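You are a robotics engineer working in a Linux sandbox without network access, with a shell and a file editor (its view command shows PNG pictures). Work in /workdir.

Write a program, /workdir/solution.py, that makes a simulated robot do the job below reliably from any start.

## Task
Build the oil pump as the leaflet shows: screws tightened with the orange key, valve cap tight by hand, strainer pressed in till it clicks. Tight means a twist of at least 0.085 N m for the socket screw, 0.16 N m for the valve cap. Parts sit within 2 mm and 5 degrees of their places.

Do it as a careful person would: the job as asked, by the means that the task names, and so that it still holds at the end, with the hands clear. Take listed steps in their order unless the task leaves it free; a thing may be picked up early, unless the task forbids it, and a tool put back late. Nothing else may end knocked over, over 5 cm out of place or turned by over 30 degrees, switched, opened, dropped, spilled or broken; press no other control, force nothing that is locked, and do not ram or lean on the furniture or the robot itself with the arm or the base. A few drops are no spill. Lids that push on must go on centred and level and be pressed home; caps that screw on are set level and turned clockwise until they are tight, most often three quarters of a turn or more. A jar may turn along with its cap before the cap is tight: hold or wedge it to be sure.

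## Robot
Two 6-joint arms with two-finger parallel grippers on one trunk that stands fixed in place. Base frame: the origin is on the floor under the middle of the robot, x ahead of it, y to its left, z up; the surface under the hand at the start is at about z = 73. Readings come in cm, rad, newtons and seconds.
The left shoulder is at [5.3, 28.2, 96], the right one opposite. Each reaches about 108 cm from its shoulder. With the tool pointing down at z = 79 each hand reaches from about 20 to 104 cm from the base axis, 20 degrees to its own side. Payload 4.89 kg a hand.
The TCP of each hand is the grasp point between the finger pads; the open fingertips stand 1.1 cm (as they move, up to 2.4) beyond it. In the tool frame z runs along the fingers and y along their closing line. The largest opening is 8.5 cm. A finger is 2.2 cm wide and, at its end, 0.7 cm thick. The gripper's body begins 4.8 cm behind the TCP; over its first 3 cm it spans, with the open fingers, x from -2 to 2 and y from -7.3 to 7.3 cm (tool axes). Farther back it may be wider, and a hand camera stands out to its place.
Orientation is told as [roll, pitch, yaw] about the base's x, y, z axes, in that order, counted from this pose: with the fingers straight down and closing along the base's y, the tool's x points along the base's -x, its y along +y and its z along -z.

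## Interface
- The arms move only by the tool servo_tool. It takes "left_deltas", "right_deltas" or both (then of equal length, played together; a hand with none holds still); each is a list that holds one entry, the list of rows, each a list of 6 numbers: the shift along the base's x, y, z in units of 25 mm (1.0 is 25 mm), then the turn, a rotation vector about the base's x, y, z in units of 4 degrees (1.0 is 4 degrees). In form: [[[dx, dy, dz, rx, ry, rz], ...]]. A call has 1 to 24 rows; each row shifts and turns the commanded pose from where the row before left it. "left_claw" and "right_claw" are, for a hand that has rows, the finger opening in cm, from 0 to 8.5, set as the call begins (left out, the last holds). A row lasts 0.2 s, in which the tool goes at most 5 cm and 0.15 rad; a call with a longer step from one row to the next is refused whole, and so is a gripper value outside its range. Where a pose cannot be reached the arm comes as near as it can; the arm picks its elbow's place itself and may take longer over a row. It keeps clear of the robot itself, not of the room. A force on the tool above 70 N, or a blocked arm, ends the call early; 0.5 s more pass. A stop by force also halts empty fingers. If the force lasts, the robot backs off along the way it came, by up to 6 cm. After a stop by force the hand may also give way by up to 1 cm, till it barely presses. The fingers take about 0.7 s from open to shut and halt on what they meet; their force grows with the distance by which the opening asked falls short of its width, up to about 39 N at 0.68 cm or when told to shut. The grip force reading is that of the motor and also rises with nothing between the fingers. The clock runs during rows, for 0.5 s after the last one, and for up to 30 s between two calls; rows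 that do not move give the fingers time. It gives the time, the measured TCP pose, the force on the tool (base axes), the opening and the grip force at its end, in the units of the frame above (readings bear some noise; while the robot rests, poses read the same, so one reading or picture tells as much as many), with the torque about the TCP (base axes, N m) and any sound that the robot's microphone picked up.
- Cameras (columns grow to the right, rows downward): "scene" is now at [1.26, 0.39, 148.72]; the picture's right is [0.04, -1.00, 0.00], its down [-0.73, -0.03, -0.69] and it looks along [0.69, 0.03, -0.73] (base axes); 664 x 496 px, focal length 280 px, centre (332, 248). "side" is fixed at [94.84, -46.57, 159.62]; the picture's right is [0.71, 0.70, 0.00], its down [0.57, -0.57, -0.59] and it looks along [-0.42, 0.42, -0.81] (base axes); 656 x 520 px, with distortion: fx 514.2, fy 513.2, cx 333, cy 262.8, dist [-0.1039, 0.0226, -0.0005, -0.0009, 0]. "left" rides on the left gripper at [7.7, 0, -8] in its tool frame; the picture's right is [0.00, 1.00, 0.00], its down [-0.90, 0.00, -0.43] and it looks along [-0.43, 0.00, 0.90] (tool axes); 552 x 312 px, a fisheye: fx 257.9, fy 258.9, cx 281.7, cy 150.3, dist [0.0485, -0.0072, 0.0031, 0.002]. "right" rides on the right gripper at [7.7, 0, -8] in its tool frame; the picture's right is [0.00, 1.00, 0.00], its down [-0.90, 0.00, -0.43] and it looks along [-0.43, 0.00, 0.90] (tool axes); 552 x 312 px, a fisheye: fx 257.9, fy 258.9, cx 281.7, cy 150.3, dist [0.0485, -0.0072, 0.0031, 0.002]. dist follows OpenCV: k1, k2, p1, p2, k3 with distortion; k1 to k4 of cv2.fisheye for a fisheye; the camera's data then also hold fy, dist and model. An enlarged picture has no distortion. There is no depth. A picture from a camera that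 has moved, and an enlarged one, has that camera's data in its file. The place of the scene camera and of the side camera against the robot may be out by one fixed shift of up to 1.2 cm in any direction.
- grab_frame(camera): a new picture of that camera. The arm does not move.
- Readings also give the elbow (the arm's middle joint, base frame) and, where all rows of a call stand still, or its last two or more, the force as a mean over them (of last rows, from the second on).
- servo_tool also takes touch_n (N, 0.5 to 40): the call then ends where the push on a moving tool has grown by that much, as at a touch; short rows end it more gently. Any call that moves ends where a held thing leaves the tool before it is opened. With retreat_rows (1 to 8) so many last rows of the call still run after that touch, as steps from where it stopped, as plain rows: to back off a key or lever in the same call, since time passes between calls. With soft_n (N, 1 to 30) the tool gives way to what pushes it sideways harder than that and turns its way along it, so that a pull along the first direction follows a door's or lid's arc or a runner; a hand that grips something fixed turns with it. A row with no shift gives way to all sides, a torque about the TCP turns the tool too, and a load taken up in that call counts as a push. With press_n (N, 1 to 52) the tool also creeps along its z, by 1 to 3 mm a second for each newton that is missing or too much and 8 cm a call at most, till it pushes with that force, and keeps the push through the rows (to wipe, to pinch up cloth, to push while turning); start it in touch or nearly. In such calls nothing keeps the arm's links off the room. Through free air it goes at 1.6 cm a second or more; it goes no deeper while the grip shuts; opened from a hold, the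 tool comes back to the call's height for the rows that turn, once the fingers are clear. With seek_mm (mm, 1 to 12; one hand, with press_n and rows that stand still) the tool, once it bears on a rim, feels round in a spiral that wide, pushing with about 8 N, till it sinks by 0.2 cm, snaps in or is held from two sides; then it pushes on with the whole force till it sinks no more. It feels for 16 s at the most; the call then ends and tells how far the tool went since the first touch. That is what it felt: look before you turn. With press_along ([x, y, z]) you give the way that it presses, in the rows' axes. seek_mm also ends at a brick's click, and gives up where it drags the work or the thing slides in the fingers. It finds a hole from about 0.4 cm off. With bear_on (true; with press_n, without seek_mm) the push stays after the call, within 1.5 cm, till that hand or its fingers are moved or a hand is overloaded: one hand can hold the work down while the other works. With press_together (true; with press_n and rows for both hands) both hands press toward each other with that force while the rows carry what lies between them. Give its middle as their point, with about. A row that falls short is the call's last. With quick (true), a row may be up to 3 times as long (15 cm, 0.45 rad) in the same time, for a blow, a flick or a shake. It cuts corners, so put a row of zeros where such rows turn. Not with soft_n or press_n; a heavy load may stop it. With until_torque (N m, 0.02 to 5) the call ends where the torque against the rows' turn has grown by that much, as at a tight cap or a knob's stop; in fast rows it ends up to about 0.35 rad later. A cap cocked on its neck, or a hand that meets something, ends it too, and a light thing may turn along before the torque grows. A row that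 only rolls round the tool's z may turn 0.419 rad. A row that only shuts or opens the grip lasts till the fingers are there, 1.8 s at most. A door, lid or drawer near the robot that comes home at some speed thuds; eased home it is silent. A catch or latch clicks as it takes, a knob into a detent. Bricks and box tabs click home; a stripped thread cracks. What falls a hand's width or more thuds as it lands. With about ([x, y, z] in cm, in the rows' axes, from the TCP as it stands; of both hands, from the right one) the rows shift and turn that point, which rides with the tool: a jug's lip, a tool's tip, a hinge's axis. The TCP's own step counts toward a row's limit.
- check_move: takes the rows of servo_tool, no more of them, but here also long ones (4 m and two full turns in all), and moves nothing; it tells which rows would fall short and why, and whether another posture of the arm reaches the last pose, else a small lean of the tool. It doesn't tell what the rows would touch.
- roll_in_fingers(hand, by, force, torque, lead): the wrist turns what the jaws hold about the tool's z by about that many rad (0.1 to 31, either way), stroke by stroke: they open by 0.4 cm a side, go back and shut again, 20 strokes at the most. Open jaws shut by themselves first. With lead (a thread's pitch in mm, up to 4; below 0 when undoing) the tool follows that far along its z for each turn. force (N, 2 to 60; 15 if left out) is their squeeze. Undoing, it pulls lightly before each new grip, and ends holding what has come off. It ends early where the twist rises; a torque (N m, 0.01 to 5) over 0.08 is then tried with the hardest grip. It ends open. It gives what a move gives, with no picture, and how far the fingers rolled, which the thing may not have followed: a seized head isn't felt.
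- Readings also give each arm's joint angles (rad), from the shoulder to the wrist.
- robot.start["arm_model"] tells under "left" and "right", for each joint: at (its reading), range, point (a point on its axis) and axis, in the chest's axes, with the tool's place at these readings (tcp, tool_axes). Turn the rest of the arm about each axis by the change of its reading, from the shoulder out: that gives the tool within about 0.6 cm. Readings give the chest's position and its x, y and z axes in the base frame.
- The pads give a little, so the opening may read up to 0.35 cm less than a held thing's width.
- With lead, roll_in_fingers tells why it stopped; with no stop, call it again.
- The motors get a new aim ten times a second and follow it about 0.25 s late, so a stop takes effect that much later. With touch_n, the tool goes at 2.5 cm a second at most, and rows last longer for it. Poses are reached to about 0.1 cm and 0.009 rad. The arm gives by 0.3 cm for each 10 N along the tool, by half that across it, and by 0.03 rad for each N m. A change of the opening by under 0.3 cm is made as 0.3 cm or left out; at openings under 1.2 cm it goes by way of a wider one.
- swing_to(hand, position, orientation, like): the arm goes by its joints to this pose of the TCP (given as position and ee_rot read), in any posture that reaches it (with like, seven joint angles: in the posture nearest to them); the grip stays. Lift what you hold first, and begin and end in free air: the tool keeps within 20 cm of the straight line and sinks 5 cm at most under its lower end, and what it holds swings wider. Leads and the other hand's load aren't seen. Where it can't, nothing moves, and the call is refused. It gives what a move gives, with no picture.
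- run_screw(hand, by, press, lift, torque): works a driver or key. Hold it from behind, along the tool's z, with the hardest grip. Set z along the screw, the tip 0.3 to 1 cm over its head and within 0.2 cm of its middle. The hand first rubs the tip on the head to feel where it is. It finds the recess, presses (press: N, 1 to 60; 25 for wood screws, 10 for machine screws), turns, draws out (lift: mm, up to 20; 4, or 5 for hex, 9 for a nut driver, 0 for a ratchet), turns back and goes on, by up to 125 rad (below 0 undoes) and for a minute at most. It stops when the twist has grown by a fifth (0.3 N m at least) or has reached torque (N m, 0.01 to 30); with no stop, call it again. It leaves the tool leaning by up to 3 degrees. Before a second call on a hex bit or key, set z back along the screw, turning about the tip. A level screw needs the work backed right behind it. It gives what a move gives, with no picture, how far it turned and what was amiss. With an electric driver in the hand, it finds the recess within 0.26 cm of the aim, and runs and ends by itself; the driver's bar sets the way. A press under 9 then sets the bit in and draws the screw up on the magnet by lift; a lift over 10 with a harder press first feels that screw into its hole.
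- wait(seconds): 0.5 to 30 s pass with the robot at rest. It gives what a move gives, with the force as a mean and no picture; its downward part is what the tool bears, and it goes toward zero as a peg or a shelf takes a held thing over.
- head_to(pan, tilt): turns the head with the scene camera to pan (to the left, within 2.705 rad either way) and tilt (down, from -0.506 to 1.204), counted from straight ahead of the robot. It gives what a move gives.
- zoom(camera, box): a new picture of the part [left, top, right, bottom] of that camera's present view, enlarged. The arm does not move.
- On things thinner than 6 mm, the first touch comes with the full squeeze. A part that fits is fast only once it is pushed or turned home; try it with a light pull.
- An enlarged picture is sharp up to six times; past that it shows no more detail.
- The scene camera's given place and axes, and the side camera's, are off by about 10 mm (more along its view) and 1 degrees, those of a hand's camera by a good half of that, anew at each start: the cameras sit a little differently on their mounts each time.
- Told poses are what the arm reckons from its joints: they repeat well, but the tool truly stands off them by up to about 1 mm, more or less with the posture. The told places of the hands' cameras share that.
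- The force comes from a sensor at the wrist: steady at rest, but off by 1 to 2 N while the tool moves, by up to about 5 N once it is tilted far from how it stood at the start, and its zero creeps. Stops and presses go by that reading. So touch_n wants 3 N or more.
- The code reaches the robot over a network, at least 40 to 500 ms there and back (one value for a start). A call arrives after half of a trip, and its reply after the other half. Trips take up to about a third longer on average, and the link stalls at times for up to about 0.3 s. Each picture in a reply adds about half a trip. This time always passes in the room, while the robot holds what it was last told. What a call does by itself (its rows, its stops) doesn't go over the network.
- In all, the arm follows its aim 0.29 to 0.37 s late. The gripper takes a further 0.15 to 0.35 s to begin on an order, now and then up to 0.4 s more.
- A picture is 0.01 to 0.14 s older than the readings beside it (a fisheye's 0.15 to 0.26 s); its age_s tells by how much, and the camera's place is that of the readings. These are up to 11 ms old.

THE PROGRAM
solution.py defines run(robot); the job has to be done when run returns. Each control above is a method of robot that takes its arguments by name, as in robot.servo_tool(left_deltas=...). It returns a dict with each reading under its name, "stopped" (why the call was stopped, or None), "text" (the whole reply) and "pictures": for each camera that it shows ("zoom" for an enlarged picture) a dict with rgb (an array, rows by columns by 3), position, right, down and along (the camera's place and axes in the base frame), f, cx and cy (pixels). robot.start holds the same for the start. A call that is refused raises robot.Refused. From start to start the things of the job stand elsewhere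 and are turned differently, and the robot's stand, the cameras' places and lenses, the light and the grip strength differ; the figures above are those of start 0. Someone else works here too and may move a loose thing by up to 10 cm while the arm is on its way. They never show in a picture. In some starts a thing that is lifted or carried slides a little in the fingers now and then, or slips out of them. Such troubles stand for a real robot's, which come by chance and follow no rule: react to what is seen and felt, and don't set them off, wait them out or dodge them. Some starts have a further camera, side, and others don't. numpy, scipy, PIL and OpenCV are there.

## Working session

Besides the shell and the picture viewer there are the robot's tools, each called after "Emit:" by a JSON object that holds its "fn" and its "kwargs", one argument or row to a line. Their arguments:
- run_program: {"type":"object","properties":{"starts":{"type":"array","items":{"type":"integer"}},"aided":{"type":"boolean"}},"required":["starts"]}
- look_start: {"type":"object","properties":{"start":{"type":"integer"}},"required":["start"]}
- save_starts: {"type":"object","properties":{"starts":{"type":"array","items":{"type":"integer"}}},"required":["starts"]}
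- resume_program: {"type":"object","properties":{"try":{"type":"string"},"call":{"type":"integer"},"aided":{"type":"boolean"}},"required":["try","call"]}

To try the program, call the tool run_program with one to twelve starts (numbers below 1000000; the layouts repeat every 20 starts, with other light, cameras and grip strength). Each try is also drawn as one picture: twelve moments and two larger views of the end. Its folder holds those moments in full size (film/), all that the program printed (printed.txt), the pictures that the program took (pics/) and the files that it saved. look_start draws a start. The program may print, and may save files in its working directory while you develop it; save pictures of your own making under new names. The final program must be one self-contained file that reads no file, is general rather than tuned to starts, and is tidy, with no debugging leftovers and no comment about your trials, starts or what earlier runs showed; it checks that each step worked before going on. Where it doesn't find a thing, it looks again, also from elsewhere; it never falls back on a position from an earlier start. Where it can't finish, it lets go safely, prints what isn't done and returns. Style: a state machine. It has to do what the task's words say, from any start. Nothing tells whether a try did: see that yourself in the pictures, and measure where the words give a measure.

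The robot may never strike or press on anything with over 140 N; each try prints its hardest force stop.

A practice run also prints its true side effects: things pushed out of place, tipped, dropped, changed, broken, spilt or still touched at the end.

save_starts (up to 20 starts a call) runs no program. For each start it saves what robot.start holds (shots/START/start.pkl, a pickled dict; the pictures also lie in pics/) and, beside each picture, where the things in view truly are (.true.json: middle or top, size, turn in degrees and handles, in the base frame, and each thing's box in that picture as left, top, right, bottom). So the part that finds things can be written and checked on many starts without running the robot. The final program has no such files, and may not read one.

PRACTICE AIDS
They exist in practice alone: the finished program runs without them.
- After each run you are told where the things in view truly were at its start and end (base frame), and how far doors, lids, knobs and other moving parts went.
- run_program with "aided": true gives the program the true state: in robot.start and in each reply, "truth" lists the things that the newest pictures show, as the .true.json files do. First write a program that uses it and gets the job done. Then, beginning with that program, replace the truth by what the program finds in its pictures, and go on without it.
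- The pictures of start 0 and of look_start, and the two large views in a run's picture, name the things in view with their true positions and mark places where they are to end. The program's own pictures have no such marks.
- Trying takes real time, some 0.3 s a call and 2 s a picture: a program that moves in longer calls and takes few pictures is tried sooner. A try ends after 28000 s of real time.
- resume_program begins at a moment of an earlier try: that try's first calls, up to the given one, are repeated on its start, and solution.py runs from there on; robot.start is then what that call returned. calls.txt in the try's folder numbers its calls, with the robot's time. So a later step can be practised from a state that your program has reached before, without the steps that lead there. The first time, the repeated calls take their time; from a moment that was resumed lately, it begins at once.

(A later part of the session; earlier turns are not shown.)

```bash
cd /workdir; cat src/h_finder.py src/i_hands.py
```

```text
# ------------------------------------------------------------- finding parts

Sighting = collections.namedtuple('Sighting', 'name evidence views clutter')


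LEVELS = TABLE_TOP + np.array([0, BOARD_TOP, PLATE_TOP])


def plumb(body):
    """The body with its axis set vertical, by the smaller turn."""
    up = np.copysign(1, body.axis[2]) * Z
    return body.at(turned(body.T, unit(np.cross(body.axis, up)) * angle(body.axis, up), body.middle))


def settled(body):
    """The body, set plumb and on the surface under it where it is so within the error of the pictures."""
    if np.hypot(*body.axis[:2]) * body.shape.reach < 0.11:
        body = plumb(body)
    gap = min(body.bottom - LEVELS, key=lambda gap: abs(gap + 0.1))
    return body.at(moved(body.T, -gap * Z)) if -0.35 < gap < 0.15 else body


def standing(body, views, blockers):
    """The best fit of a body that stands plumb on one of the surfaces, as (evidence, body)."""
    body = plumb(body)
    guesses = [body.at(moved(body.T, (level - 0.08 - body.bottom) * Z)) for level in LEVELS if abs(level - body.bottom) < 1]
    return best_fit(guesses, views, 0.13 * body.shape.reach, blockers, give=(1, 1, 0.01, 1e-4, 1e-4, 0.5))


class Finder:
    """Keeps track of the loose parts, and searches for those that are not where they were."""

    def __init__(self, bench):
        self.bench, self.loose, self.serial = bench, {}, itertools.count(1)
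        self.last_places, self.decoys = {}, []

    def note(self, kind, body):
        name = f'{kind.name} {next(self.serial)}'
        self.loose[name], self.bench.things[name] = kind, body
        return name

    def forget(self, name):
        self.last_places[self.loose.pop(name)] = self.bench.things.pop(name).middle

    def known(self, kind):
        return [name for name, other in self.loose.items() if other is kind]

    def blockers(self, point, without=()):
        """What may hide a part at this point."""
        return self.bench.around(point, 15, [*without, 'table', 'gear board', 'cover board'])

    def vacant(self, body):
        """Whether nothing else is known to be where the body is."""
        return self.bench.clearance(body.middle[None] + 0.4 * Z, ['table'])[0] > 0.12 and self.beside_pump(body)

    def beside_pump(self, body):
        """Whether the body keeps out of the pump's foot, which has no openings."""
        points = apply(body.T, body.shape.surface(0.2))
        return self.bench.things['pump'].distance(points[points[:, 2] < TABLE_TOP + 1.7]).min(initial=0) > -0.45

    def spot(self, kind, views, on_pump=False):
        """What looks like this kind of part in enlarged pictures, as (evidence, body), the best first."""
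        things = self.bench.things
        area = things['table'].shape.solids[0]
        known = [things[name] for name in [*self.loose, *self.bench.fitted, 'post', 'leaflet'] if name in things]
        known += [raised(things[name]) for name in ('pump', 'gear board', 'cover board')]
        if on_pump:
            x, y, _ = things['pump'].middle
            area = Block((x - 9, x + 9), (y - 9, y + 9), (TABLE_TOP, TABLE_TOP + FACE))
            known = [body for body in known if body.shape.round]
        stuff, radius, span = kind.blob
        found = []
        for centre in blobs(views, stuff, radius, area, known, 5 if radius > 1 else 7 + 2 * kind.count):
            evidence, body = recognise(kind.shape, views, centre, span, area.high[2])
            if body and evidence > 0.65 * kind.sure and self.vacant(body):
                found.append((evidence, body))
            if sum(evidence > kind.sure + 0.25 for evidence, _ in found) >= kind.count:
                break
        return sorted(found, key=lambda pair: -pair[0])

    def take_stock(self, views, names):
        """Notes the parts of these kinds: the large ones first, and the clearest of those first."""
        for large in (True, False):
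            kinds = [KINDS[name] for name in names if (KINDS[name].blob[1] > 1) == large]
            found = [(evidence - kind.sure, kind, body) for kind in kinds for evidence, body in self.spot(kind, views)]
            for margin, kind, body in sorted(found, key=lambda trio: -trio[0]):
                if margin > -0.12 and len(self.known(kind)) < kind.count and self.vacant(body):
                    self.note(kind, settled(body))

    def clutter(self, body, views):
        """Points on the table round a body where something unknown lies, such as a lead."""
        line = np.arange(-4, 4, 0.15)
        points = grid(body.middle[0] + line, body.middle[1] + line, [TABLE_TOP + 0.25]).reshape(-1, 3)
        points = points[self.bench.clearance(points, ['table'], 1.0) > 0.3]
        if not len(points):
            return points
        blockers = self.bench.around(body.middle, 10, ['table'])
        shown = np.array([view.shows(points, blockers) for view in views])
        mat = np.array([view.sample(view.likeness('mat'), view.project(points)[None])[0] for view in views])
        return points[shown.any(0) & ((shown * mat).max(0) < 0.3)]

    def examine(self, name):
        """Looks closely at a noted part and notes its exact pose; returns what was seen, or None."""
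        bench, kind, guess = self.bench, self.loose[name], self.bench.things[name]
        arms = bench.arms_for(guess.middle)
        views = next(filter(None, (bench.close_looks(arm, guess, guess.shape.reach + 2.5) for arm in arms)), None)
        if views is None:
            return None
        blockers, ground = self.blockers(guess.middle, [name]), max(TABLE_TOP, guess.bottom - 0.9)
        evidence, body = recognise(kind.shape, views, guess.middle, 0.4 * kind.shape.reach + 0.4, ground, blockers, [guess])
        if body is None or not self.beside_pump(body):
            return None
        body = min(kind.twins(body), key=lambda twin: angle(twin.axis, Z) + 0.1 * turn_between(twin.T, guess.T))
        if abs(body.axis[2]) > 0.88:
            steady, stands = standing(body, views, blockers)
            if steady > max(evidence - 0.12, 0):
                evidence, body = max(evidence, steady), stands
        if kind.name in LOOKALIKES:
            other = KINDS[LOOKALIKES[kind.name]]
            better, instead = recognise(other.shape, views, body.middle, 1.6, ground, blockers)
            if better > max(evidence + 0.04, other.sure) and not self.known(other):
                self.note(other, settled(instead))
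                return None
        bench.things[name] = body = settled(body)
        return Sighting(name, evidence, views, self.clutter(body, views))

    def candidates(self, kind, offset):
        """Names of what may be a part of this kind: the noted ones, then whatever fresh surveys show."""
        bench = self.bench
        yield from self.known(kind)
        last = self.last_places.get(kind, bench.middle)
        sectors = [bench.middle + (x, y, 0) for x, y in ((0, 26), (0, -26), (-18, 0), (-16, 40), (-16, -42))]
        for centre in [last + 2 * X, *sorted(sectors, key=lambda sector: np.linalg.norm(sector - last))]:
            _, views = bench.survey(bench.arms_for(centre)[0], centre + offset)
            found = self.spot(kind, views) if views else []
            if views and np.linalg.norm(centre - bench.things['pump'].middle) < 14:
                found = sorted(found + self.spot(kind, views, on_pump=True), key=lambda pair: -pair[0])
            found = [body for _, body in found
                     if not any(other is kind and np.linalg.norm(place - body.middle) < 0.8 for other, place in self.decoys)]
            del views
            for body in found[:2]:
                if self.vacant(body):
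                    yield self.note(kind, settled(body))

    def find(self, kind):
        """A sighting of a part of this kind; a doubtful one will do only if two searches show nothing better."""
        doubtful = []
        for offset in ((0, 0, 0), (7, -8, 0)):
            for name in self.candidates(kind, offset):
                before = self.bench.things[name]
                sighting = self.examine(name)
                if sighting and sighting.evidence > kind.sure:
                    return sighting
                if sighting:
                    doubtful.append((sighting.evidence, self.bench.things[name]))
                self.decoys.append((kind, before.middle))
                self.forget(name)
            self.decoys.clear()
        evidence, body = max(doubtful, key=lambda pair: pair[0], default=(0, None))
        sighting = evidence > 0.8 * kind.sure and self.examine(self.note(kind, body))
        if not sighting:
            raise NotFound(f'no {kind.name} is to be seen')
        return sighting

    def postpone(self, name):
        """Puts a part last among those of its kind."""
        self.loose[name] = self.loose.pop(name)


# ------------------------------------------------------------ handling parts

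class Hands:
    """Takes, passes, measures and puts down parts."""

    def __init__(self, bench):
        self.bench = bench

    def meeting_place(self, forward, height):
        """A point over the free strip in front of the boards."""
        x, y, _ = self.bench.middle
        return np.array([max(x - 26 + forward, 40), y / 2, height])

    def close_on(self, arm, grip):
        """Shuts the fingers; the part becomes the arm's load if it is as wide as it should be."""
        width = arm.grip(0)
        least = 0.3 if grip.style is Style.ROUGH else grip.width - 0.3
        if not least < width < grip.width + 0.22:
            arm.grip(max(grip.opening, width + 0.6))
            raise Setback(f'the fingers shut to {width:.2f} cm instead of {grip.width:.2f} cm')
        x, _, z = apply(inv(arm.pose), grip.T[:3, 3])
        arm.load, arm.load_width = grip.body.at(shift(x, 0, z) @ inv(grip.G)), width

    def take(self, arm, grip, views, blockers, wary):
        """Grips a part, after a last look at it."""
        bench, body = self.bench, grip.body
        bench.rest(bench.other(arm))
        bench.travel(arm, grip.T @ shift(z=-STANDOFF), grip.opening)
        view = arm.close_view(body.middle, 1.5 * body.shape.reach)
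        turn = 0.04 / body.shape.reach
        body, _ = fit(body, [view, view, *views], 0.18, blockers, give=(0.2, 0.2, 0.01, turn, turn, turn))
        if wary and fit(body, [view], 0.08, blockers)[1] < 0.2:
            raise Setback('the part is no longer where it was')
        grip = grip._replace(body=body)
        if (bench.creep(arm, grip.T @ shift(z=-0.4), 5) > 0.2
                or bench.creep(arm, grip.T @ shift(z=grip.deeper), 3, 0.08) > grip.deeper + 0.35):
            raise Setback('the fingers met something on their way to the part')
        self.close_on(arm, grip)

    def lift(self, arm):
        way = unit(Z - arm.pose[:3, 2])
        if self.bench.creep(arm, moved(arm.pose, (2 + 0.6 * arm.load.shape.reach) * way), 12) > 1:
            raise Setback('the part does not come free')

    def let_go(self, arm, back=4.0):
        """Opens the fingers and draws them off; returns the part as it was left."""
        part, arm.load = arm.held, None
        wanted = max(arm.opening, 0.4)
        play = max((0.6, 1.0, 1.4), key=lambda play: min(self.bench.room(arm, arm.pose, wanted + play), 0.2) + 0.01 * play)
        arm.grip(max(wanted + play, 1.3))
        self.bench.creep(arm, arm.pose @ shift(z=-back), 10)
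        return part

    def lay_down(self, arm):
        """Puts the load on a free place of the table; returns it as it lies."""
        bench, part = self.bench, arm.held
        ring = arc(0, 0, TABLE_TOP + 0.5, 2 + part.shape.reach, 1.0)[0]
        places = [bench.middle + (x, y, 0) for x in (-21, -25) for y in range(-24, 25, 6)]
        places.sort(key=lambda place: np.linalg.norm(place - part.middle) - 4 * min(
            bench.clearance(np.vstack([ring, ring * (0, 0, 1)]) + place * (1, 1, 0), ['table'], 5.0).min(), 5))
        bench.rest(bench.other(arm))
        starts = [arm.pose] * (angle(arm.pose[:3, 2], -Z) < 0.7) + [arm.posed(arm.pose[:3, 3])]
        for start, place, turn in itertools.product(starts, places[:8], (0, 0.7, -0.7, 1.5, -1.5)):
            middle = apply(start, arm.load.middle)
            T = moved(turned(start, turn * Z, middle), place - middle)
            T = moved(T, (TABLE_TOP - bench.lowest(arm, T)) * Z)
            if bench.room(arm, moved(T, 1.5 * Z)) > 1.2:
                bench.travel(arm, moved(T, 1.5 * Z))
                bench.creep(arm, moved(T, -0.8 * Z), 4, 0.2)
                return self.let_go(arm)
        raise Setback('there is no free place to lay the part down')

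    def sight_load(self, holder, groups, aside):
        """The load however it has slid, as (evidence, body) for each group of pictures in the tool frame.

        The groups agree on one place, together with the holder's own camera. aside is how far the
        pictures may be off along the line on which the fingers close.
        """
        fingers, groups = [holder.fingers.at(pose())], [*groups, [holder.load_view(holder)]]
        offsets = (0, -0.5, 0.5)
        guesses = [holder.slid_load(*slide) for slide in itertools.product(offsets, (*offsets, 1.0), (0, -1, 1))]
        guesses += [holder.slid_load(tilts=tilts) for tilts in (-4, -3, -2, 2, 3, 4)] + [holder.slid_load(z=1.6)]

        def look(starts, views, slack):
            return best_fit(starts, views, slack, fingers, give=(0.8 * slack, aside, 0.8 * slack, 0.01, 0.4 * slack, 0.01))

        candidates = [holder.load, *filter(None, (look(guesses, views, 0.33)[1] for views in groups))]
        rounds = [[look([candidate], views, 0.18) for views in groups] for candidate in candidates]
        return max(rounds, key=lambda found: sum(len(views) * evidence for views, (evidence, _) in zip(groups, found)))[:-1]

    def measure(self, holder):
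        """Shows the load to the other hand's camera from two opposite sides, and notes how it sits."""
        bench, watcher = self.bench, self.bench.other(holder)
        place = self.meeting_place(0, CRUISE + holder.load.shape.middle[2])
        for azimuth, pitch in itertools.product((1.1, 0.8, 1.4, 0.5), (0.65, 0.85)):
            way = bearing(-watcher.sign * azimuth)
            post = bench.facing(watcher, place, 28, frame(way * np.cos(pitch) - Z * np.sin(pitch), -Z))
            shows = [pose(axes, place - axes @ holder.load.middle)
                     for axes in (frame(-Z, sign * np.cross(way, Z)) for sign in (-1, 1))]
            if (bench.room(watcher, post, alone=True) > 1.5
                    and all(bench.room(holder, T, alone=True) > 1.5 and bench.room_between(holder, T, post) > 2.5 for T in shows)):
                break
        else:
            raise Setback('the hands cannot face each other')
        bench.rest(watcher)
        groups = []
        for T in sorted(shows, key=lambda T: -abs(holder.spin(T))):
            bench.travel(holder, T, low=bool(groups))
            if not groups:
                bench.travel(watcher, post, FULL_OPEN)
            groups.append([watcher.load_view(holder)])
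        bench.rest(watcher)
        (worse, a), (better, b) = sorted(self.sight_load(holder, groups, 0.02), key=lambda pair: pair[0])
        if better < 0.3:
            raise Setback('the part cannot be made out in the hand')
        holder.load = b.at(halfway(a.T, b.T)) if worse > 0.3 else b

    def receiving_grips(self, taker, giver, kind, part, giver_T):
        """The ways for the other hand to take a held part by its top, as (cost, grip)."""
        width, tips = kind.top
        across = giver_T[:3, 1] @ part.T[:3, :3]
        square = np.arctan2(across[1], across[0]) if kind.shape.round else np.pi / 2
        quarters = range(0, 4, 1 if kind.shape.round else 2)
        shorts = (0, 0.2, 0.9) if kind.shape is KEY else (0, 0.2)
        for quarter, (play, cost), short in itertools.product(quarters, ((1.1, 0), (0.6, 0.3)), shorts):
            G = pinch(width, (tips + short) * Z, -Z, bearing(square + quarter * np.pi / 2))
            grip = Grip(Style.TOP, part, G, width, width + play)
            if all(self.bench.room(taker, grip.T @ shift(z=-back), grip.opening, alone=True) > 1.5 for back in (0, 10)):
                between = self.bench.room_between(taker, grip.T, giver_T, grip.opening)
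                if between > 0.04:
                    yield cost + 3 * short + 0.5 * (quarter % 2) + 0.05 * abs(taker.spin(grip.T)) - 2 * min(between, 0.25), grip

    def meeting_pose(self, giver, kind):
        """The tool pose at which the giver best holds its load out to the other hand."""
        taker, load, plans = self.bench.other(giver), giver.load, []
        for (forward, rise), azimuth, lean, twist in itertools.product(
                ((2, 7), (0, 12), (-4, 17)), (1.57, 1.25, 1.0), (0.8, 0.6, 1.0, 1.2), (0, 0.3, -0.3)):
            along = bearing(-giver.sign * azimuth, np.pi - lean)
            for camera in (-1, 1):
                axes = frame(along, camera * Z) @ rot(twist * Z)
                T = pose(axes, self.meeting_place(forward, TABLE_TOP + rise) - axes @ load.middle)
                if (axes @ load.axis)[2] > 0.2 and all(
                        self.bench.room(giver, T @ shift(z=-back), alone=True) > 1.5 for back in (0, 7)):
                    effort = 0.03 * rise + abs(twist) + 0.3 * abs(azimuth - 1.57) + abs(lean - 0.8)
                    plans += [(effort + cost, T) for cost, _ in self.receiving_grips(taker, giver, kind, load.at(T @ load.T), T)]
            if len(plans) > 20:
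                break
        if not plans:
            raise Setback('the hands cannot meet')
        return min(plans, key=lambda plan: plan[0])[1]

    def hand_over(self, giver, kind):
        """Passes a part, held by its flank, to the other hand, which takes it by its top."""
        bench, taker = self.bench, self.bench.other(giver)

        def best_grip(part):
            options = list(self.receiving_grips(taker, giver, kind, part, giver.pose))
            if not options:
                raise Setback('the part leaves the other hand no room')
            return min(options, key=lambda pair: pair[0])[1]

        bench.rest(taker)
        bench.travel(giver, self.meeting_pose(giver, kind))
        grip, views = best_grip(giver.held), []
        bench.set_opening(taker, max(grip.opening, 4))
        middle, up = giver.held.middle, unit(giver.held.axis - 0.6 * giver.pose[:3, 2])
        posts = [bench.vantage(taker, middle, [up * np.cos(off) + side * np.sin(off) for off in (0.9, 0.7, 0.5)], grip.T)
                 for side in (-giver.pose[:3, 1], giver.pose[:3, 1])]
        for T in (*posts, grip.T @ shift(-1, 0, -9)):
            with contextlib.suppress(NoWay):
                if T is not None:
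                    bench.travel(taker, T, low=bool(views))
                    views.append(taker.load_view(giver))
        (evidence, load), = self.sight_load(giver, [views], 0.15) if len(views) > 1 else [(0, None)]
        if evidence < 0.3:
            raise Setback('the part cannot be made out in the hand')
        grip = best_grip(load.at(giver.pose @ load.T))
        bench.travel(taker, grip.T @ shift(z=-STANDOFF), grip.opening, low=True)
        last = taker.load_view(giver)
        load, _ = fit(load, [*views, last, last], 0.1, [giver.fingers.at(pose())], give=(0.1, 0.2, 0.2, 0.01, 0.03, 0.01))
        part = load.at(giver.pose @ load.T)
        grip = grip._replace(body=part)
        if bench.creep(taker, grip.T, 4, 0.3) > 0.25:
            raise Setback('the hands met before the part was between the fingers')
        self.close_on(taker, grip)
        self.let_go(giver, 5.0)
        bench.rest(giver)
```

```bash
cd /workdir; cat src/j_fitter.py src/k_job.py
```

```text
# ------------------------------------------------------------- fitting parts

SCREW_TORQUE = 0.16
CAP_TORQUE = 0.24
CAP_PITCH_MM = 1.5


class Way(enum.Enum):
    SLIDE = 'slides home'
    MESH = 'slides home once its teeth mesh'
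    DRIVE = 'tightens a screw'
    SCREW_ON = 'is screwed on by hand'
    CLICK = 'is pressed till it clicks'


class Step(collections.namedtuple('Step', 'title kind way base at mouth rest home push')):
    """One step of the leaflet.

    at is the place on the base. The heights over the table are those of the part's lower end: where it
    first meets the base, where it rests when lowered, and where it ends. push is the force that seats it.
    """

    @property
    def turns_freely(self):
        return self.kind.shape.round or self.way is Way.DRIVE


STOW_KEY = Step('key back in its post', KINDS['key'], Way.SLIDE, 'post', (0, 0), 4.9, BOARD_TOP, BOARD_TOP, 0)
STEPS = (
    Step('long gear', KINDS['long gear'], Way.MESH, 'pump', GEAR_SEATS[0], FACE, 2.0, 2.0, 6),
    Step('short gear', KINDS['short gear'], Way.MESH, 'pump', GEAR_SEATS[1], FACE, 2.0, 2.0, 6),
    *(Step(f'pin {n}', KINDS['pin'], Way.SLIDE, 'pump', at, FACE, 3.6, 3.6, 12) for n, at in enumerate(PIN_HOLES, 1)),
    Step('cover', KINDS['cover'], Way.SLIDE, 'pump', (0, 0), 8.4, FACE, FACE, 12),
    *(Step(f'screw {n}', KINDS['screw'], Way.SLIDE, 'pump', at, 5.4, 4.55, 4.55, 0) for n, at in enumerate(SCREW_HOLES, 1)),
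    *(Step(f'screw {n} tight', KINDS['key'], Way.DRIVE, 'pump', at, 6.5, 5.65, 5.65, 10) for n, at in enumerate(SCREW_HOLES, 1)),
    STOW_KEY,
    Step('plunger', KINDS['plunger'], Way.SLIDE, 'pump', VALVE, 6.0, 2.8, 2.8, 0),
    Step('spring', KINDS['spring'], Way.SLIDE, 'pump', VALVE, 7.2, 4.2, 4.2, 0),
    Step('valve cap', KINDS['cap'], Way.SCREW_ON, 'pump', VALVE, 7.4, 5.8, 5.25, 8),
    Step('strainer', KINDS['strainer'], Way.CLICK, 'pump', INLET, 5.6, 5.45, 4.4, 0))


class Fitter:
    """Brings a held part to its place, fits it there and checks it."""

    def __init__(self, bench):
        self.bench, self.link = bench, bench.link
        self.turned = collections.Counter()

    def place(self, step, height, yaw=0.0):
        """The step's part, upright over its place."""
        return Body(step.kind.shape, self.bench.things[step.base].T @ pose(rot(yaw * Z), (*step.at, height)))

    def offset(self, step, part):
        """Where a part's lower end is, counted from the table under its place."""
        return apply(inv(self.place(step, 0).T), part.T[:3, 3])

    def entered(self, step, part):
        x, y, z = self.offset(step, part)
        return step.way is not Way.DRIVE and np.hypot(x, y) < 0.3 and z < step.mouth - 0.4 and part.axis[2] > 0.99

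    def fitted_parts(self):
        return [self.bench.things[name] for name in self.bench.fitted]

    def look_at_base(self, arm, step, blockers):
        """Corrects where the pump or the post stands; returns how well it was seen."""
        base = self.bench.things[step.base]
        view = arm.close_view(base.middle, 9 if step.base == 'pump' else 4)
        seen, agree = fit(base, [view], 0.3, blockers + self.fitted_parts(), give=(0.3, 0.3, 0.01, 1e-4, 1e-4, 0.02))
        if agree > 0.45:
            self.bench.place(step.base, seen)
        return agree

    def look_at_load(self, arm, step):
        """Corrects how the load sits by the hand's own camera; returns by how far, or infinity if it has slid more.

        Of the key this camera sees the handle alone, which tells of a slide but not where the tip is.
        """
        view, turn = arm.load_view(arm), 0.05 / arm.load.shape.reach

        def look(slides):
            return best_fit([arm.slid_load(*slide) for slide in slides], [view], 0.25,
                            give=(0.2, 0.05, 0.08, 0.3 * turn, turn, 0.01), about=(step.kind.top[1] + 0.4) * Z)

        evidence, seen = look([(0, 0, 0)])
        better, _ = look([(0, 0.4, 0), (0, 0.8, 0), (0, -0.4, 0), (0.5, 0, 0), (-0.5, 0, 0), (0, 0, 1), (0, 0, -1)])
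        if evidence < max(0.3, better - 0.22):
            return np.inf
        change = float(np.linalg.norm((seen.T - arm.load.T)[:3, 3]))
        if seen.shape is KEY:
            return 0.5 * change
        arm.load = seen
        return change

    def offer(self, arm, step, tolerance):
        """Holds the load just over its place; tells whether it sat in the fingers as it was taken to."""
        bench = self.bench

        def tool(height, yaw):
            return self.place(step, height, yaw).T @ inv(arm.load.T)

        def worth(yaw):
            T = tool(step.rest, yaw)
            return min(bench.room(arm, T, arm.opening + 1, loaded=False, alone=True), 1) - 0.15 * abs(arm.spin(T))

        yaw = max(spread(0, 2 * np.pi, 0.18) if step.turns_freely else [0], key=worth)
        if worth(yaw) == -np.inf and step.kind.twin is not None:
            yaw = np.pi
        bench.rest(bench.other(arm))
        bench.travel(arm, tool(max(step.mouth + 1.5, CRUISE - TABLE_TOP + 0.5), yaw))
        for height in (step.mouth + 0.7, step.mouth + 0.5):
            if self.look_at_base(arm, step, [arm.held]) <= 0.45 and step.base == 'pump':
                raise PumpMoved('the pump is not where it was')
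            if self.look_at_load(arm, step) > tolerance:
                return False
            if bench.creep(arm, tool(height, yaw), 5) > 0.3:
                raise Setback('the part met something over its place')
        return True

    def push(self, arm, force, rows=3):
        self.link.play({arm: []}, rest=rows, press_n=force)

    def seek(self, arm):
        self.link.play({arm: []}, rest=3, press_n=8, seek_mm=3)

    def sinks(self, arm, step):
        """Lowers the load till it touches; tells whether it has come down to where it should rest."""
        above = self.offset(step, arm.held)[2] - step.rest
        self.bench.creep(arm, moved(arm.pose, -max(above + 0.25, 0.1) * Z), 4, 0.1)
        return self.offset(step, arm.held)[2] < step.rest + 0.35

    def lower(self, arm, step):
        """Lowers the load into its place. Where it catches, a gear is lifted and turned; other parts feel their way."""
        start = arm.pose
        hops = [(turn, 0 * X) for turn in (0.24, -0.24, 0.12, -0.12, 0.31)]
        hops += [(turn, 0.15 * way) for turn, way in ((0, X), (0.24, Y), (-0.24, -X), (0.12, -Y))]
        for hop in hops if step.way is Way.MESH else [None, None]:
            if self.sinks(arm, step):
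                return
            if hop:
                self.bench.creep(arm, moved(arm.pose, 0.4 * Z), 10)
                self.bench.creep(arm, moved(start @ pose(rot(hop[0] * Z)), hop[1] + (arm.pose - start)[2, 3] * Z), 10)
            else:
                self.seek(arm)
        if not self.sinks(arm, step):
            raise Setback('the part does not go in')

    def drive(self, arm, step):
        """Turns a screw for a while and draws the key out; tells whether the screw is tight."""
        reply = self.link.call('run_screw', hand=arm.side, by=45, press=step.push, lift=5, torque=SCREW_TORQUE)
        self.turned[step] += reply.get('turned', 0)
        stopped, depth = reply['stopped'] or '', self.offset(step, arm.held)[2]
        if self.bench.creep(arm, arm.pose @ shift(z=-1.6), 10, 0.3) > 0.5:
            raise Setback('the key sticks in the screw')
        if ('twist' in stopped or 'torque' in stopped) and (self.turned[step] > 24 or depth < step.home + 0.2):
            return True
        if stopped or reply.get('turned', 0) < 2:
            raise Setback(f'the screw did not turn on: {stopped}')
        return False

    def screw_on(self, arm, step):
        """Turns the cap till it is tight; one that binds early is undone again."""
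        def roll(by):
            return self.link.call('roll_in_fingers', hand=arm.side, by=by, force=15, torque=CAP_TORQUE,
                                  lead=np.sign(by) * CAP_PITCH_MM)

        for _ in range(4):
            reply = roll(16)
            self.turned[step] += reply.get('fingers rolled', 0)
            if reply['stopped']:
                break
        if 'twist' not in (reply['stopped'] or ''):
            raise Setback('the cap does not get tight')
        if self.turned[step] < 10:
            roll(-self.turned.pop(step) - 4)
            raise Setback('the cap binds on its thread')

    def press_in(self, arm, step, clicks):
        """Pushes ever harder till one more click is heard than so many; tells whether it was."""
        def on_the_rim():
            return self.link.clicks == clicks and self.offset(step, arm.held)[2] > step.home + 0.7

        self.push(arm, 12, 5)
        if on_the_rim():
            self.seek(arm)
        for force in (19, 25):
            if self.link.clicks == clicks:
                self.push(arm, force, 5)
        if on_the_rim():
            raise Setback('the part does not go in')
        return self.link.clicks > clicks

    def press_on(self, arm, step, clicks):
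        """Pushes on the part's top with shut fingers."""
        top = apply(self.place(step, step.rest).T, step.kind.shape.high[2] * Z)
        T = pose(arm.pose[:3, :3], top + fingertip(0) * Z)
        self.bench.creep(arm, moved(T, 1.5 * Z), 5)
        arm.grip(0)
        self.bench.creep(arm, moved(T, -1.5 * Z), 4, 0.2)
        for force in (25, 33, 42):
            if self.link.clicks == clicks:
                self.push(arm, force, 5)
        self.bench.creep(arm, moved(T, 4 * Z), 40)
        arm.grip(FULL_OPEN)
        return self.link.clicks > clicks

    def inspect(self, step, views):
        """The part as the pictures show it at or over its place; returns (evidence, body)."""
        guesses = [self.place(step, step.home + rise) for rise in (0, 0.5, 1.0, 1.6)]
        blockers = [self.bench.things[step.base], *self.fitted_parts()]
        return best_fit(guesses, views, 0.25, blockers, give=(0.05, 0.05, 0.3, 0.02, 0.02, 0.02))

    def at_home(self, step, part):
        x, y, z = self.offset(step, part)
        return np.hypot(x, y) < 0.25 and abs(z - step.home) < 0.3


# ------------------------------------------------------------- state machine

MOST_SETBACKS = 14
MOST_STATES = 130


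class State(enum.Enum):
    CALIBRATE = enum.auto()
    SURVEY = enum.auto()
    BEGIN_STEP = enum.auto()
    FIND = enum.auto()
    PICK = enum.auto()
    LAY_DOWN = enum.auto()
    HAND_OVER = enum.auto()
    MEASURE = enum.auto()
    FIND_PUMP = enum.auto()
    OFFER = enum.auto()
    FIT = enum.auto()
    CHECK = enum.auto()
    RECOVER = enum.auto()
    PARK = enum.auto()
    DONE = enum.auto()


class Job:
    """The state machine: each state is a method of its name, which returns the next state."""

    def __init__(self, robot):
        self.bench = Bench(robot)
        self.finder, self.hands, self.fitter = Finder(self.bench), Hands(self.bench), Fitter(self.bench)
        self.todo, self.undone = collections.deque(STEPS), []
        self.step = None
        self.setbacks, self.states = collections.Counter(), collections.Counter()
        self.whole_views = []
        self.sighting = None
        self.tried = []
        self.style = Style.TOP
        self.arm = self.bench.left
        self.measures = 0
        self.felt_home = False
        self.regrips = 0
        self.post_seen = False

    def run(self):
        state = State.CALIBRATE
        while state is not State.DONE:
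            self.states[self.step] += 1
            try:
                if self.states[self.step] > MOST_STATES and state is not State.PARK:
                    state = self.give_up('it makes no headway')
                else:
                    state = getattr(self, state.name.lower())()
            except Exception as trouble:  # whatever goes wrong, the hands have to end safely
                state = self.after(trouble)

    def after(self, trouble):
        """The state that follows a setback."""
        print(f'{self.step.title if self.step else "looking round"}: {trouble}')
        self.setbacks[self.step] += 5 if isinstance(trouble, NotFound) else 1
        if self.setbacks[self.step] > MOST_SETBACKS:
            return self.give_up(trouble)
        if isinstance(trouble, PumpMoved):
            return State.FIND_PUMP
        return State.RECOVER if self.step else State.CALIBRATE

    def give_up(self, reason):
        """Drops the remaining steps, but for putting back the key if it is in hand."""
        print(f'Giving up: {reason}')
        self.undone += [step for step in self.todo if step not in self.undone]
        self.todo.clear()
        if self.arm.load and self.step.way is Way.DRIVE:
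            self.undone = [step for step in self.undone if step is not STOW_KEY]
            self.todo.append(STOW_KEY)
            self.step = STOW_KEY
            return State.RECOVER
        return State.PARK

    def end_step(self):
        self.todo.popleft()
        self.tried.clear()
        return State.BEGIN_STEP

    # ---- states

    def calibrate(self):
        bench = self.bench
        bench.things.clear()
        views = bench.overview(back=3 * (self.setbacks[None] % 3))
        bench.place('pump', bench.spot_pump(views))
        bench.chart(views)
        self.whole_views = [view.corrected(bench.calibrate(arm)) for arm, view in zip(bench.arms, views)]
        bench.chart(self.whole_views)
        return State.SURVEY

    def survey(self):
        bench, finder = self.bench, self.finder
        boards = {'cover board': ('cover', 'pin', 'screw'),
                  'gear board': ('long gear', 'short gear', 'plunger', 'spring', 'cap', 'strainer')}
        close = {}
        for arm, board in zip((bench.right, bench.left), boards):
            wide, close[board] = bench.survey(arm, bench.things[board].middle)
            self.whole_views += wide
        bench.chart(self.whole_views)
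        self.whole_views = []
        for board in boards:
            bench.refine_board(board, close[board])
        finder.loose.clear()
        finder.note(KINDS['key'], self.fitter.place(STOW_KEY, STOW_KEY.home))
        for board, names in boards.items():
            finder.take_stock(close.pop(board), names)
        return State.BEGIN_STEP

    def begin_step(self):
        if not self.todo:
            return State.PARK
        self.step = self.todo[0]
        return State.OFFER if self.arm.load else State.FIND

    def find(self):
        self.sighting = None
        self.sighting = self.finder.find(self.step.kind)
        part = self.bench.things[self.sighting.name]
        if part.shape is KEY and not self.post_seen and part.axis[2] > 0.99:
            self.bench.place('post', Body(KEY_POST, pose(rot(heading(part.T) * Z), (*part.T[:2, 3], TABLE_TOP))))
            self.post_seen = True
        return State.PICK

    def choose_grip(self):
        """The arm and grip for the sighted part; after several misses it is first moved to a free place."""
        bench, step, (name, _, _, clutter) = self.bench, self.step, self.sighting
        styles = [Style.TOP, Style.FLANK, Style.ROUGH]
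        if len(self.tried) % 4 == 3:
            styles = [Style.TOP, Style.ROUGH, Style.FLANK]
        for style in styles:
            fixed = style is Style.TOP and step.kind.shape is COVER
            destination = self.fitter.place(step, step.home).T if fixed else None
            for arm in bench.arms_for(bench.things[name].middle):
                for grip in ranked_grips(bench, arm, name, step.kind, style, clutter, self.tried)[:120]:
                    for option in sorted((grip, grip.flipped()), key=lambda option: abs(arm.spin(option.T))):
                        if feasible(bench, arm, name, option, destination):
                            return arm, option
        self.finder.postpone(name)
        raise Setback('there is no room to grip the part')

    def pick(self):
        name, _, views, _ = self.sighting
        self.arm, grip = self.choose_grip()
        self.tried.append(grip.T)
        self.hands.take(self.arm, grip, views, self.finder.blockers(grip.body.middle, [name]), wary=len(self.tried) < 4)
        self.finder.forget(name)
        self.sighting, self.style, self.measures = None, grip.style, 0
        if grip.style is Style.TOP and self.fitter.entered(self.step, self.arm.held):
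            return State.FIT
        self.hands.lift(self.arm)
        if grip.style is Style.TOP:
            return State.MEASURE if self.arm.load.shape is KEY else State.OFFER
        return State.HAND_OVER if grip.style is Style.FLANK else State.LAY_DOWN

    def lay_down(self):
        self.finder.note(self.step.kind, self.hands.lay_down(self.arm))
        for name in self.finder.known(self.step.kind)[:-1]:
            self.finder.postpone(name)
        return State.FIND

    def hand_over(self):
        giver, taker = self.arm, self.bench.other(self.arm)
        try:
            self.hands.hand_over(giver, self.step.kind)
        finally:
            if taker.load:
                self.arm, self.style = taker, Style.TOP
        return State.MEASURE if taker.load.shape is KEY else State.OFFER

    def measure(self):
        self.hands.measure(self.arm)
        self.measures += 1
        load = self.arm.load
        tilt, (x, _, z) = angle(load.axis, -Z), load.T[:3, 3]
        slide = z - fingertip(self.arm.opening) - self.step.kind.top[1]
        if self.step.way is Way.DRIVE and (tilt > 0.035 or abs(x) > 0.3 or slide > 1.1) and self.regrips < 8:
            self.regrips += 1
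            self.todo.appendleft(STOW_KEY)
            self.step = STOW_KEY
        return State.LAY_DOWN if tilt > 0.45 else State.OFFER

    def find_pump(self):
        self.bench.find_pump(self.bench.other(self.arm))
        return State.OFFER if self.arm.load else State.FIND

    def offer(self):
        tolerance = (0.16, 1.0, np.inf)[min(self.measures, 2)]
        if not self.fitter.offer(self.arm, self.step, tolerance):
            return State.MEASURE
        self.measures = 0
        return State.FIT

    def fit(self):
        arm, step, fitter = self.arm, self.step, self.fitter
        if step.way is Way.DRIVE:
            return self.end_step() if fitter.drive(arm, step) else State.OFFER
        clicks = self.bench.link.clicks
        fitter.lower(arm, step)
        if step.push:
            fitter.push(arm, step.push)
        if step.way is Way.SCREW_ON:
            fitter.screw_on(arm, step)
        clicked = step.way is not Way.CLICK or fitter.press_in(arm, step, clicks)
        self.hands.let_go(arm)
        self.felt_home = clicked or fitter.press_on(arm, step, clicks)
        if not self.felt_home:
            self.finder.note(step.kind, fitter.place(step, step.home + 0.3))
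            raise Setback('no click was heard')
        return State.CHECK

    def check(self):
        """Looks whether the part is home: with one picture, and in doubt from three sides."""
        arm, step, fitter = self.arm, self.step, self.fitter
        felt_home, self.felt_home = self.felt_home, False
        home = fitter.place(step, step.home)
        evidence, part = 0.0, None
        if felt_home:
            fitter.look_at_base(arm, step, [home])
            top = apply(home.T, 0.8 * home.shape.high[2] * Z)
            evidence, part = fitter.inspect(step, [arm.close_view(top, home.shape.reach + 1.5)])
        if evidence < 0.4 or not fitter.at_home(step, part):
            evidence, part = fitter.inspect(step, self.bench.close_looks(arm, home, home.shape.reach + 3))
        seen = evidence > (0.2 if felt_home else 0.55)
        if seen and fitter.at_home(step, part) and (felt_home or step.way in (Way.SLIDE, Way.MESH)):
            if step is STOW_KEY:
                self.finder.note(step.kind, home)
            else:
                self.bench.fitted[step.title] = home.at(inv(self.bench.things['pump'].T) @ home.T)
                self.bench.place('pump', self.bench.things['pump'])
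            return self.end_step()
        if seen:
            self.finder.note(step.kind, part)
        self.finder.last_places[step.kind] = home.middle
        raise Setback('the part is not at its place')

    def recover(self):
        """Frees the hands, finds out whether the part is still held, and goes on from there."""
        bench, arm, step = self.bench, self.arm, self.step
        bench.link.call('wait', seconds=1)
        left_at = None
        for hand in bench.arms:
            if hand.load and (hand is not arm or not hand.holds):
                left_at, hand.load = hand.held, None
                hand.grip(max(hand.opening, 1.5))
        for hand in (bench.other(arm), arm):
            if bench.room(hand, hand.pose) < 1.5 and bench.creep(hand, hand.pose @ shift(z=-3), 12) > 2 and hand.load:
                left_at = self.hands.let_go(hand)
        if left_at:
            self.finder.last_places[step.kind] = left_at.middle
            over_place = np.hypot(*self.fitter.offset(step, left_at)[:2]) < 1.5
            return State.CHECK if over_place and step.way is not Way.DRIVE else State.FIND
        if not arm.load:
            return State.FIND
        again = self.setbacks[step] % 3 > 0
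        if self.style is Style.TOP:
            return State.MEASURE if again or arm.load.shape is KEY else State.LAY_DOWN
        return State.HAND_OVER if self.style is Style.FLANK and again else State.LAY_DOWN

    def park(self):
        """Puts down what is still held, takes the hands clear and tells what is done."""
        bench = self.bench
        for arm in sorted(bench.arms, key=lambda arm: bool(arm.load), reverse=True):
                if bench.room(arm, arm.pose) < 1.5:
                    bench.creep(arm, arm.pose @ shift(z=-4), 12)
                if arm.load and arm.holds:
                    self.hands.lay_down(arm)
                if arm.load:
                    bench.creep(arm, moved(arm.pose, (TABLE_TOP - bench.lowest(arm, arm.pose)) * Z), 4)
                    self.hands.let_go(arm, 8.0)
                bench.rest(arm)
        print('Not done: ' + ', '.join(step.title for step in self.undone) if self.undone else 'The pump is built.')
        return State.DONE


def run(robot):
    Job(robot).run()
```

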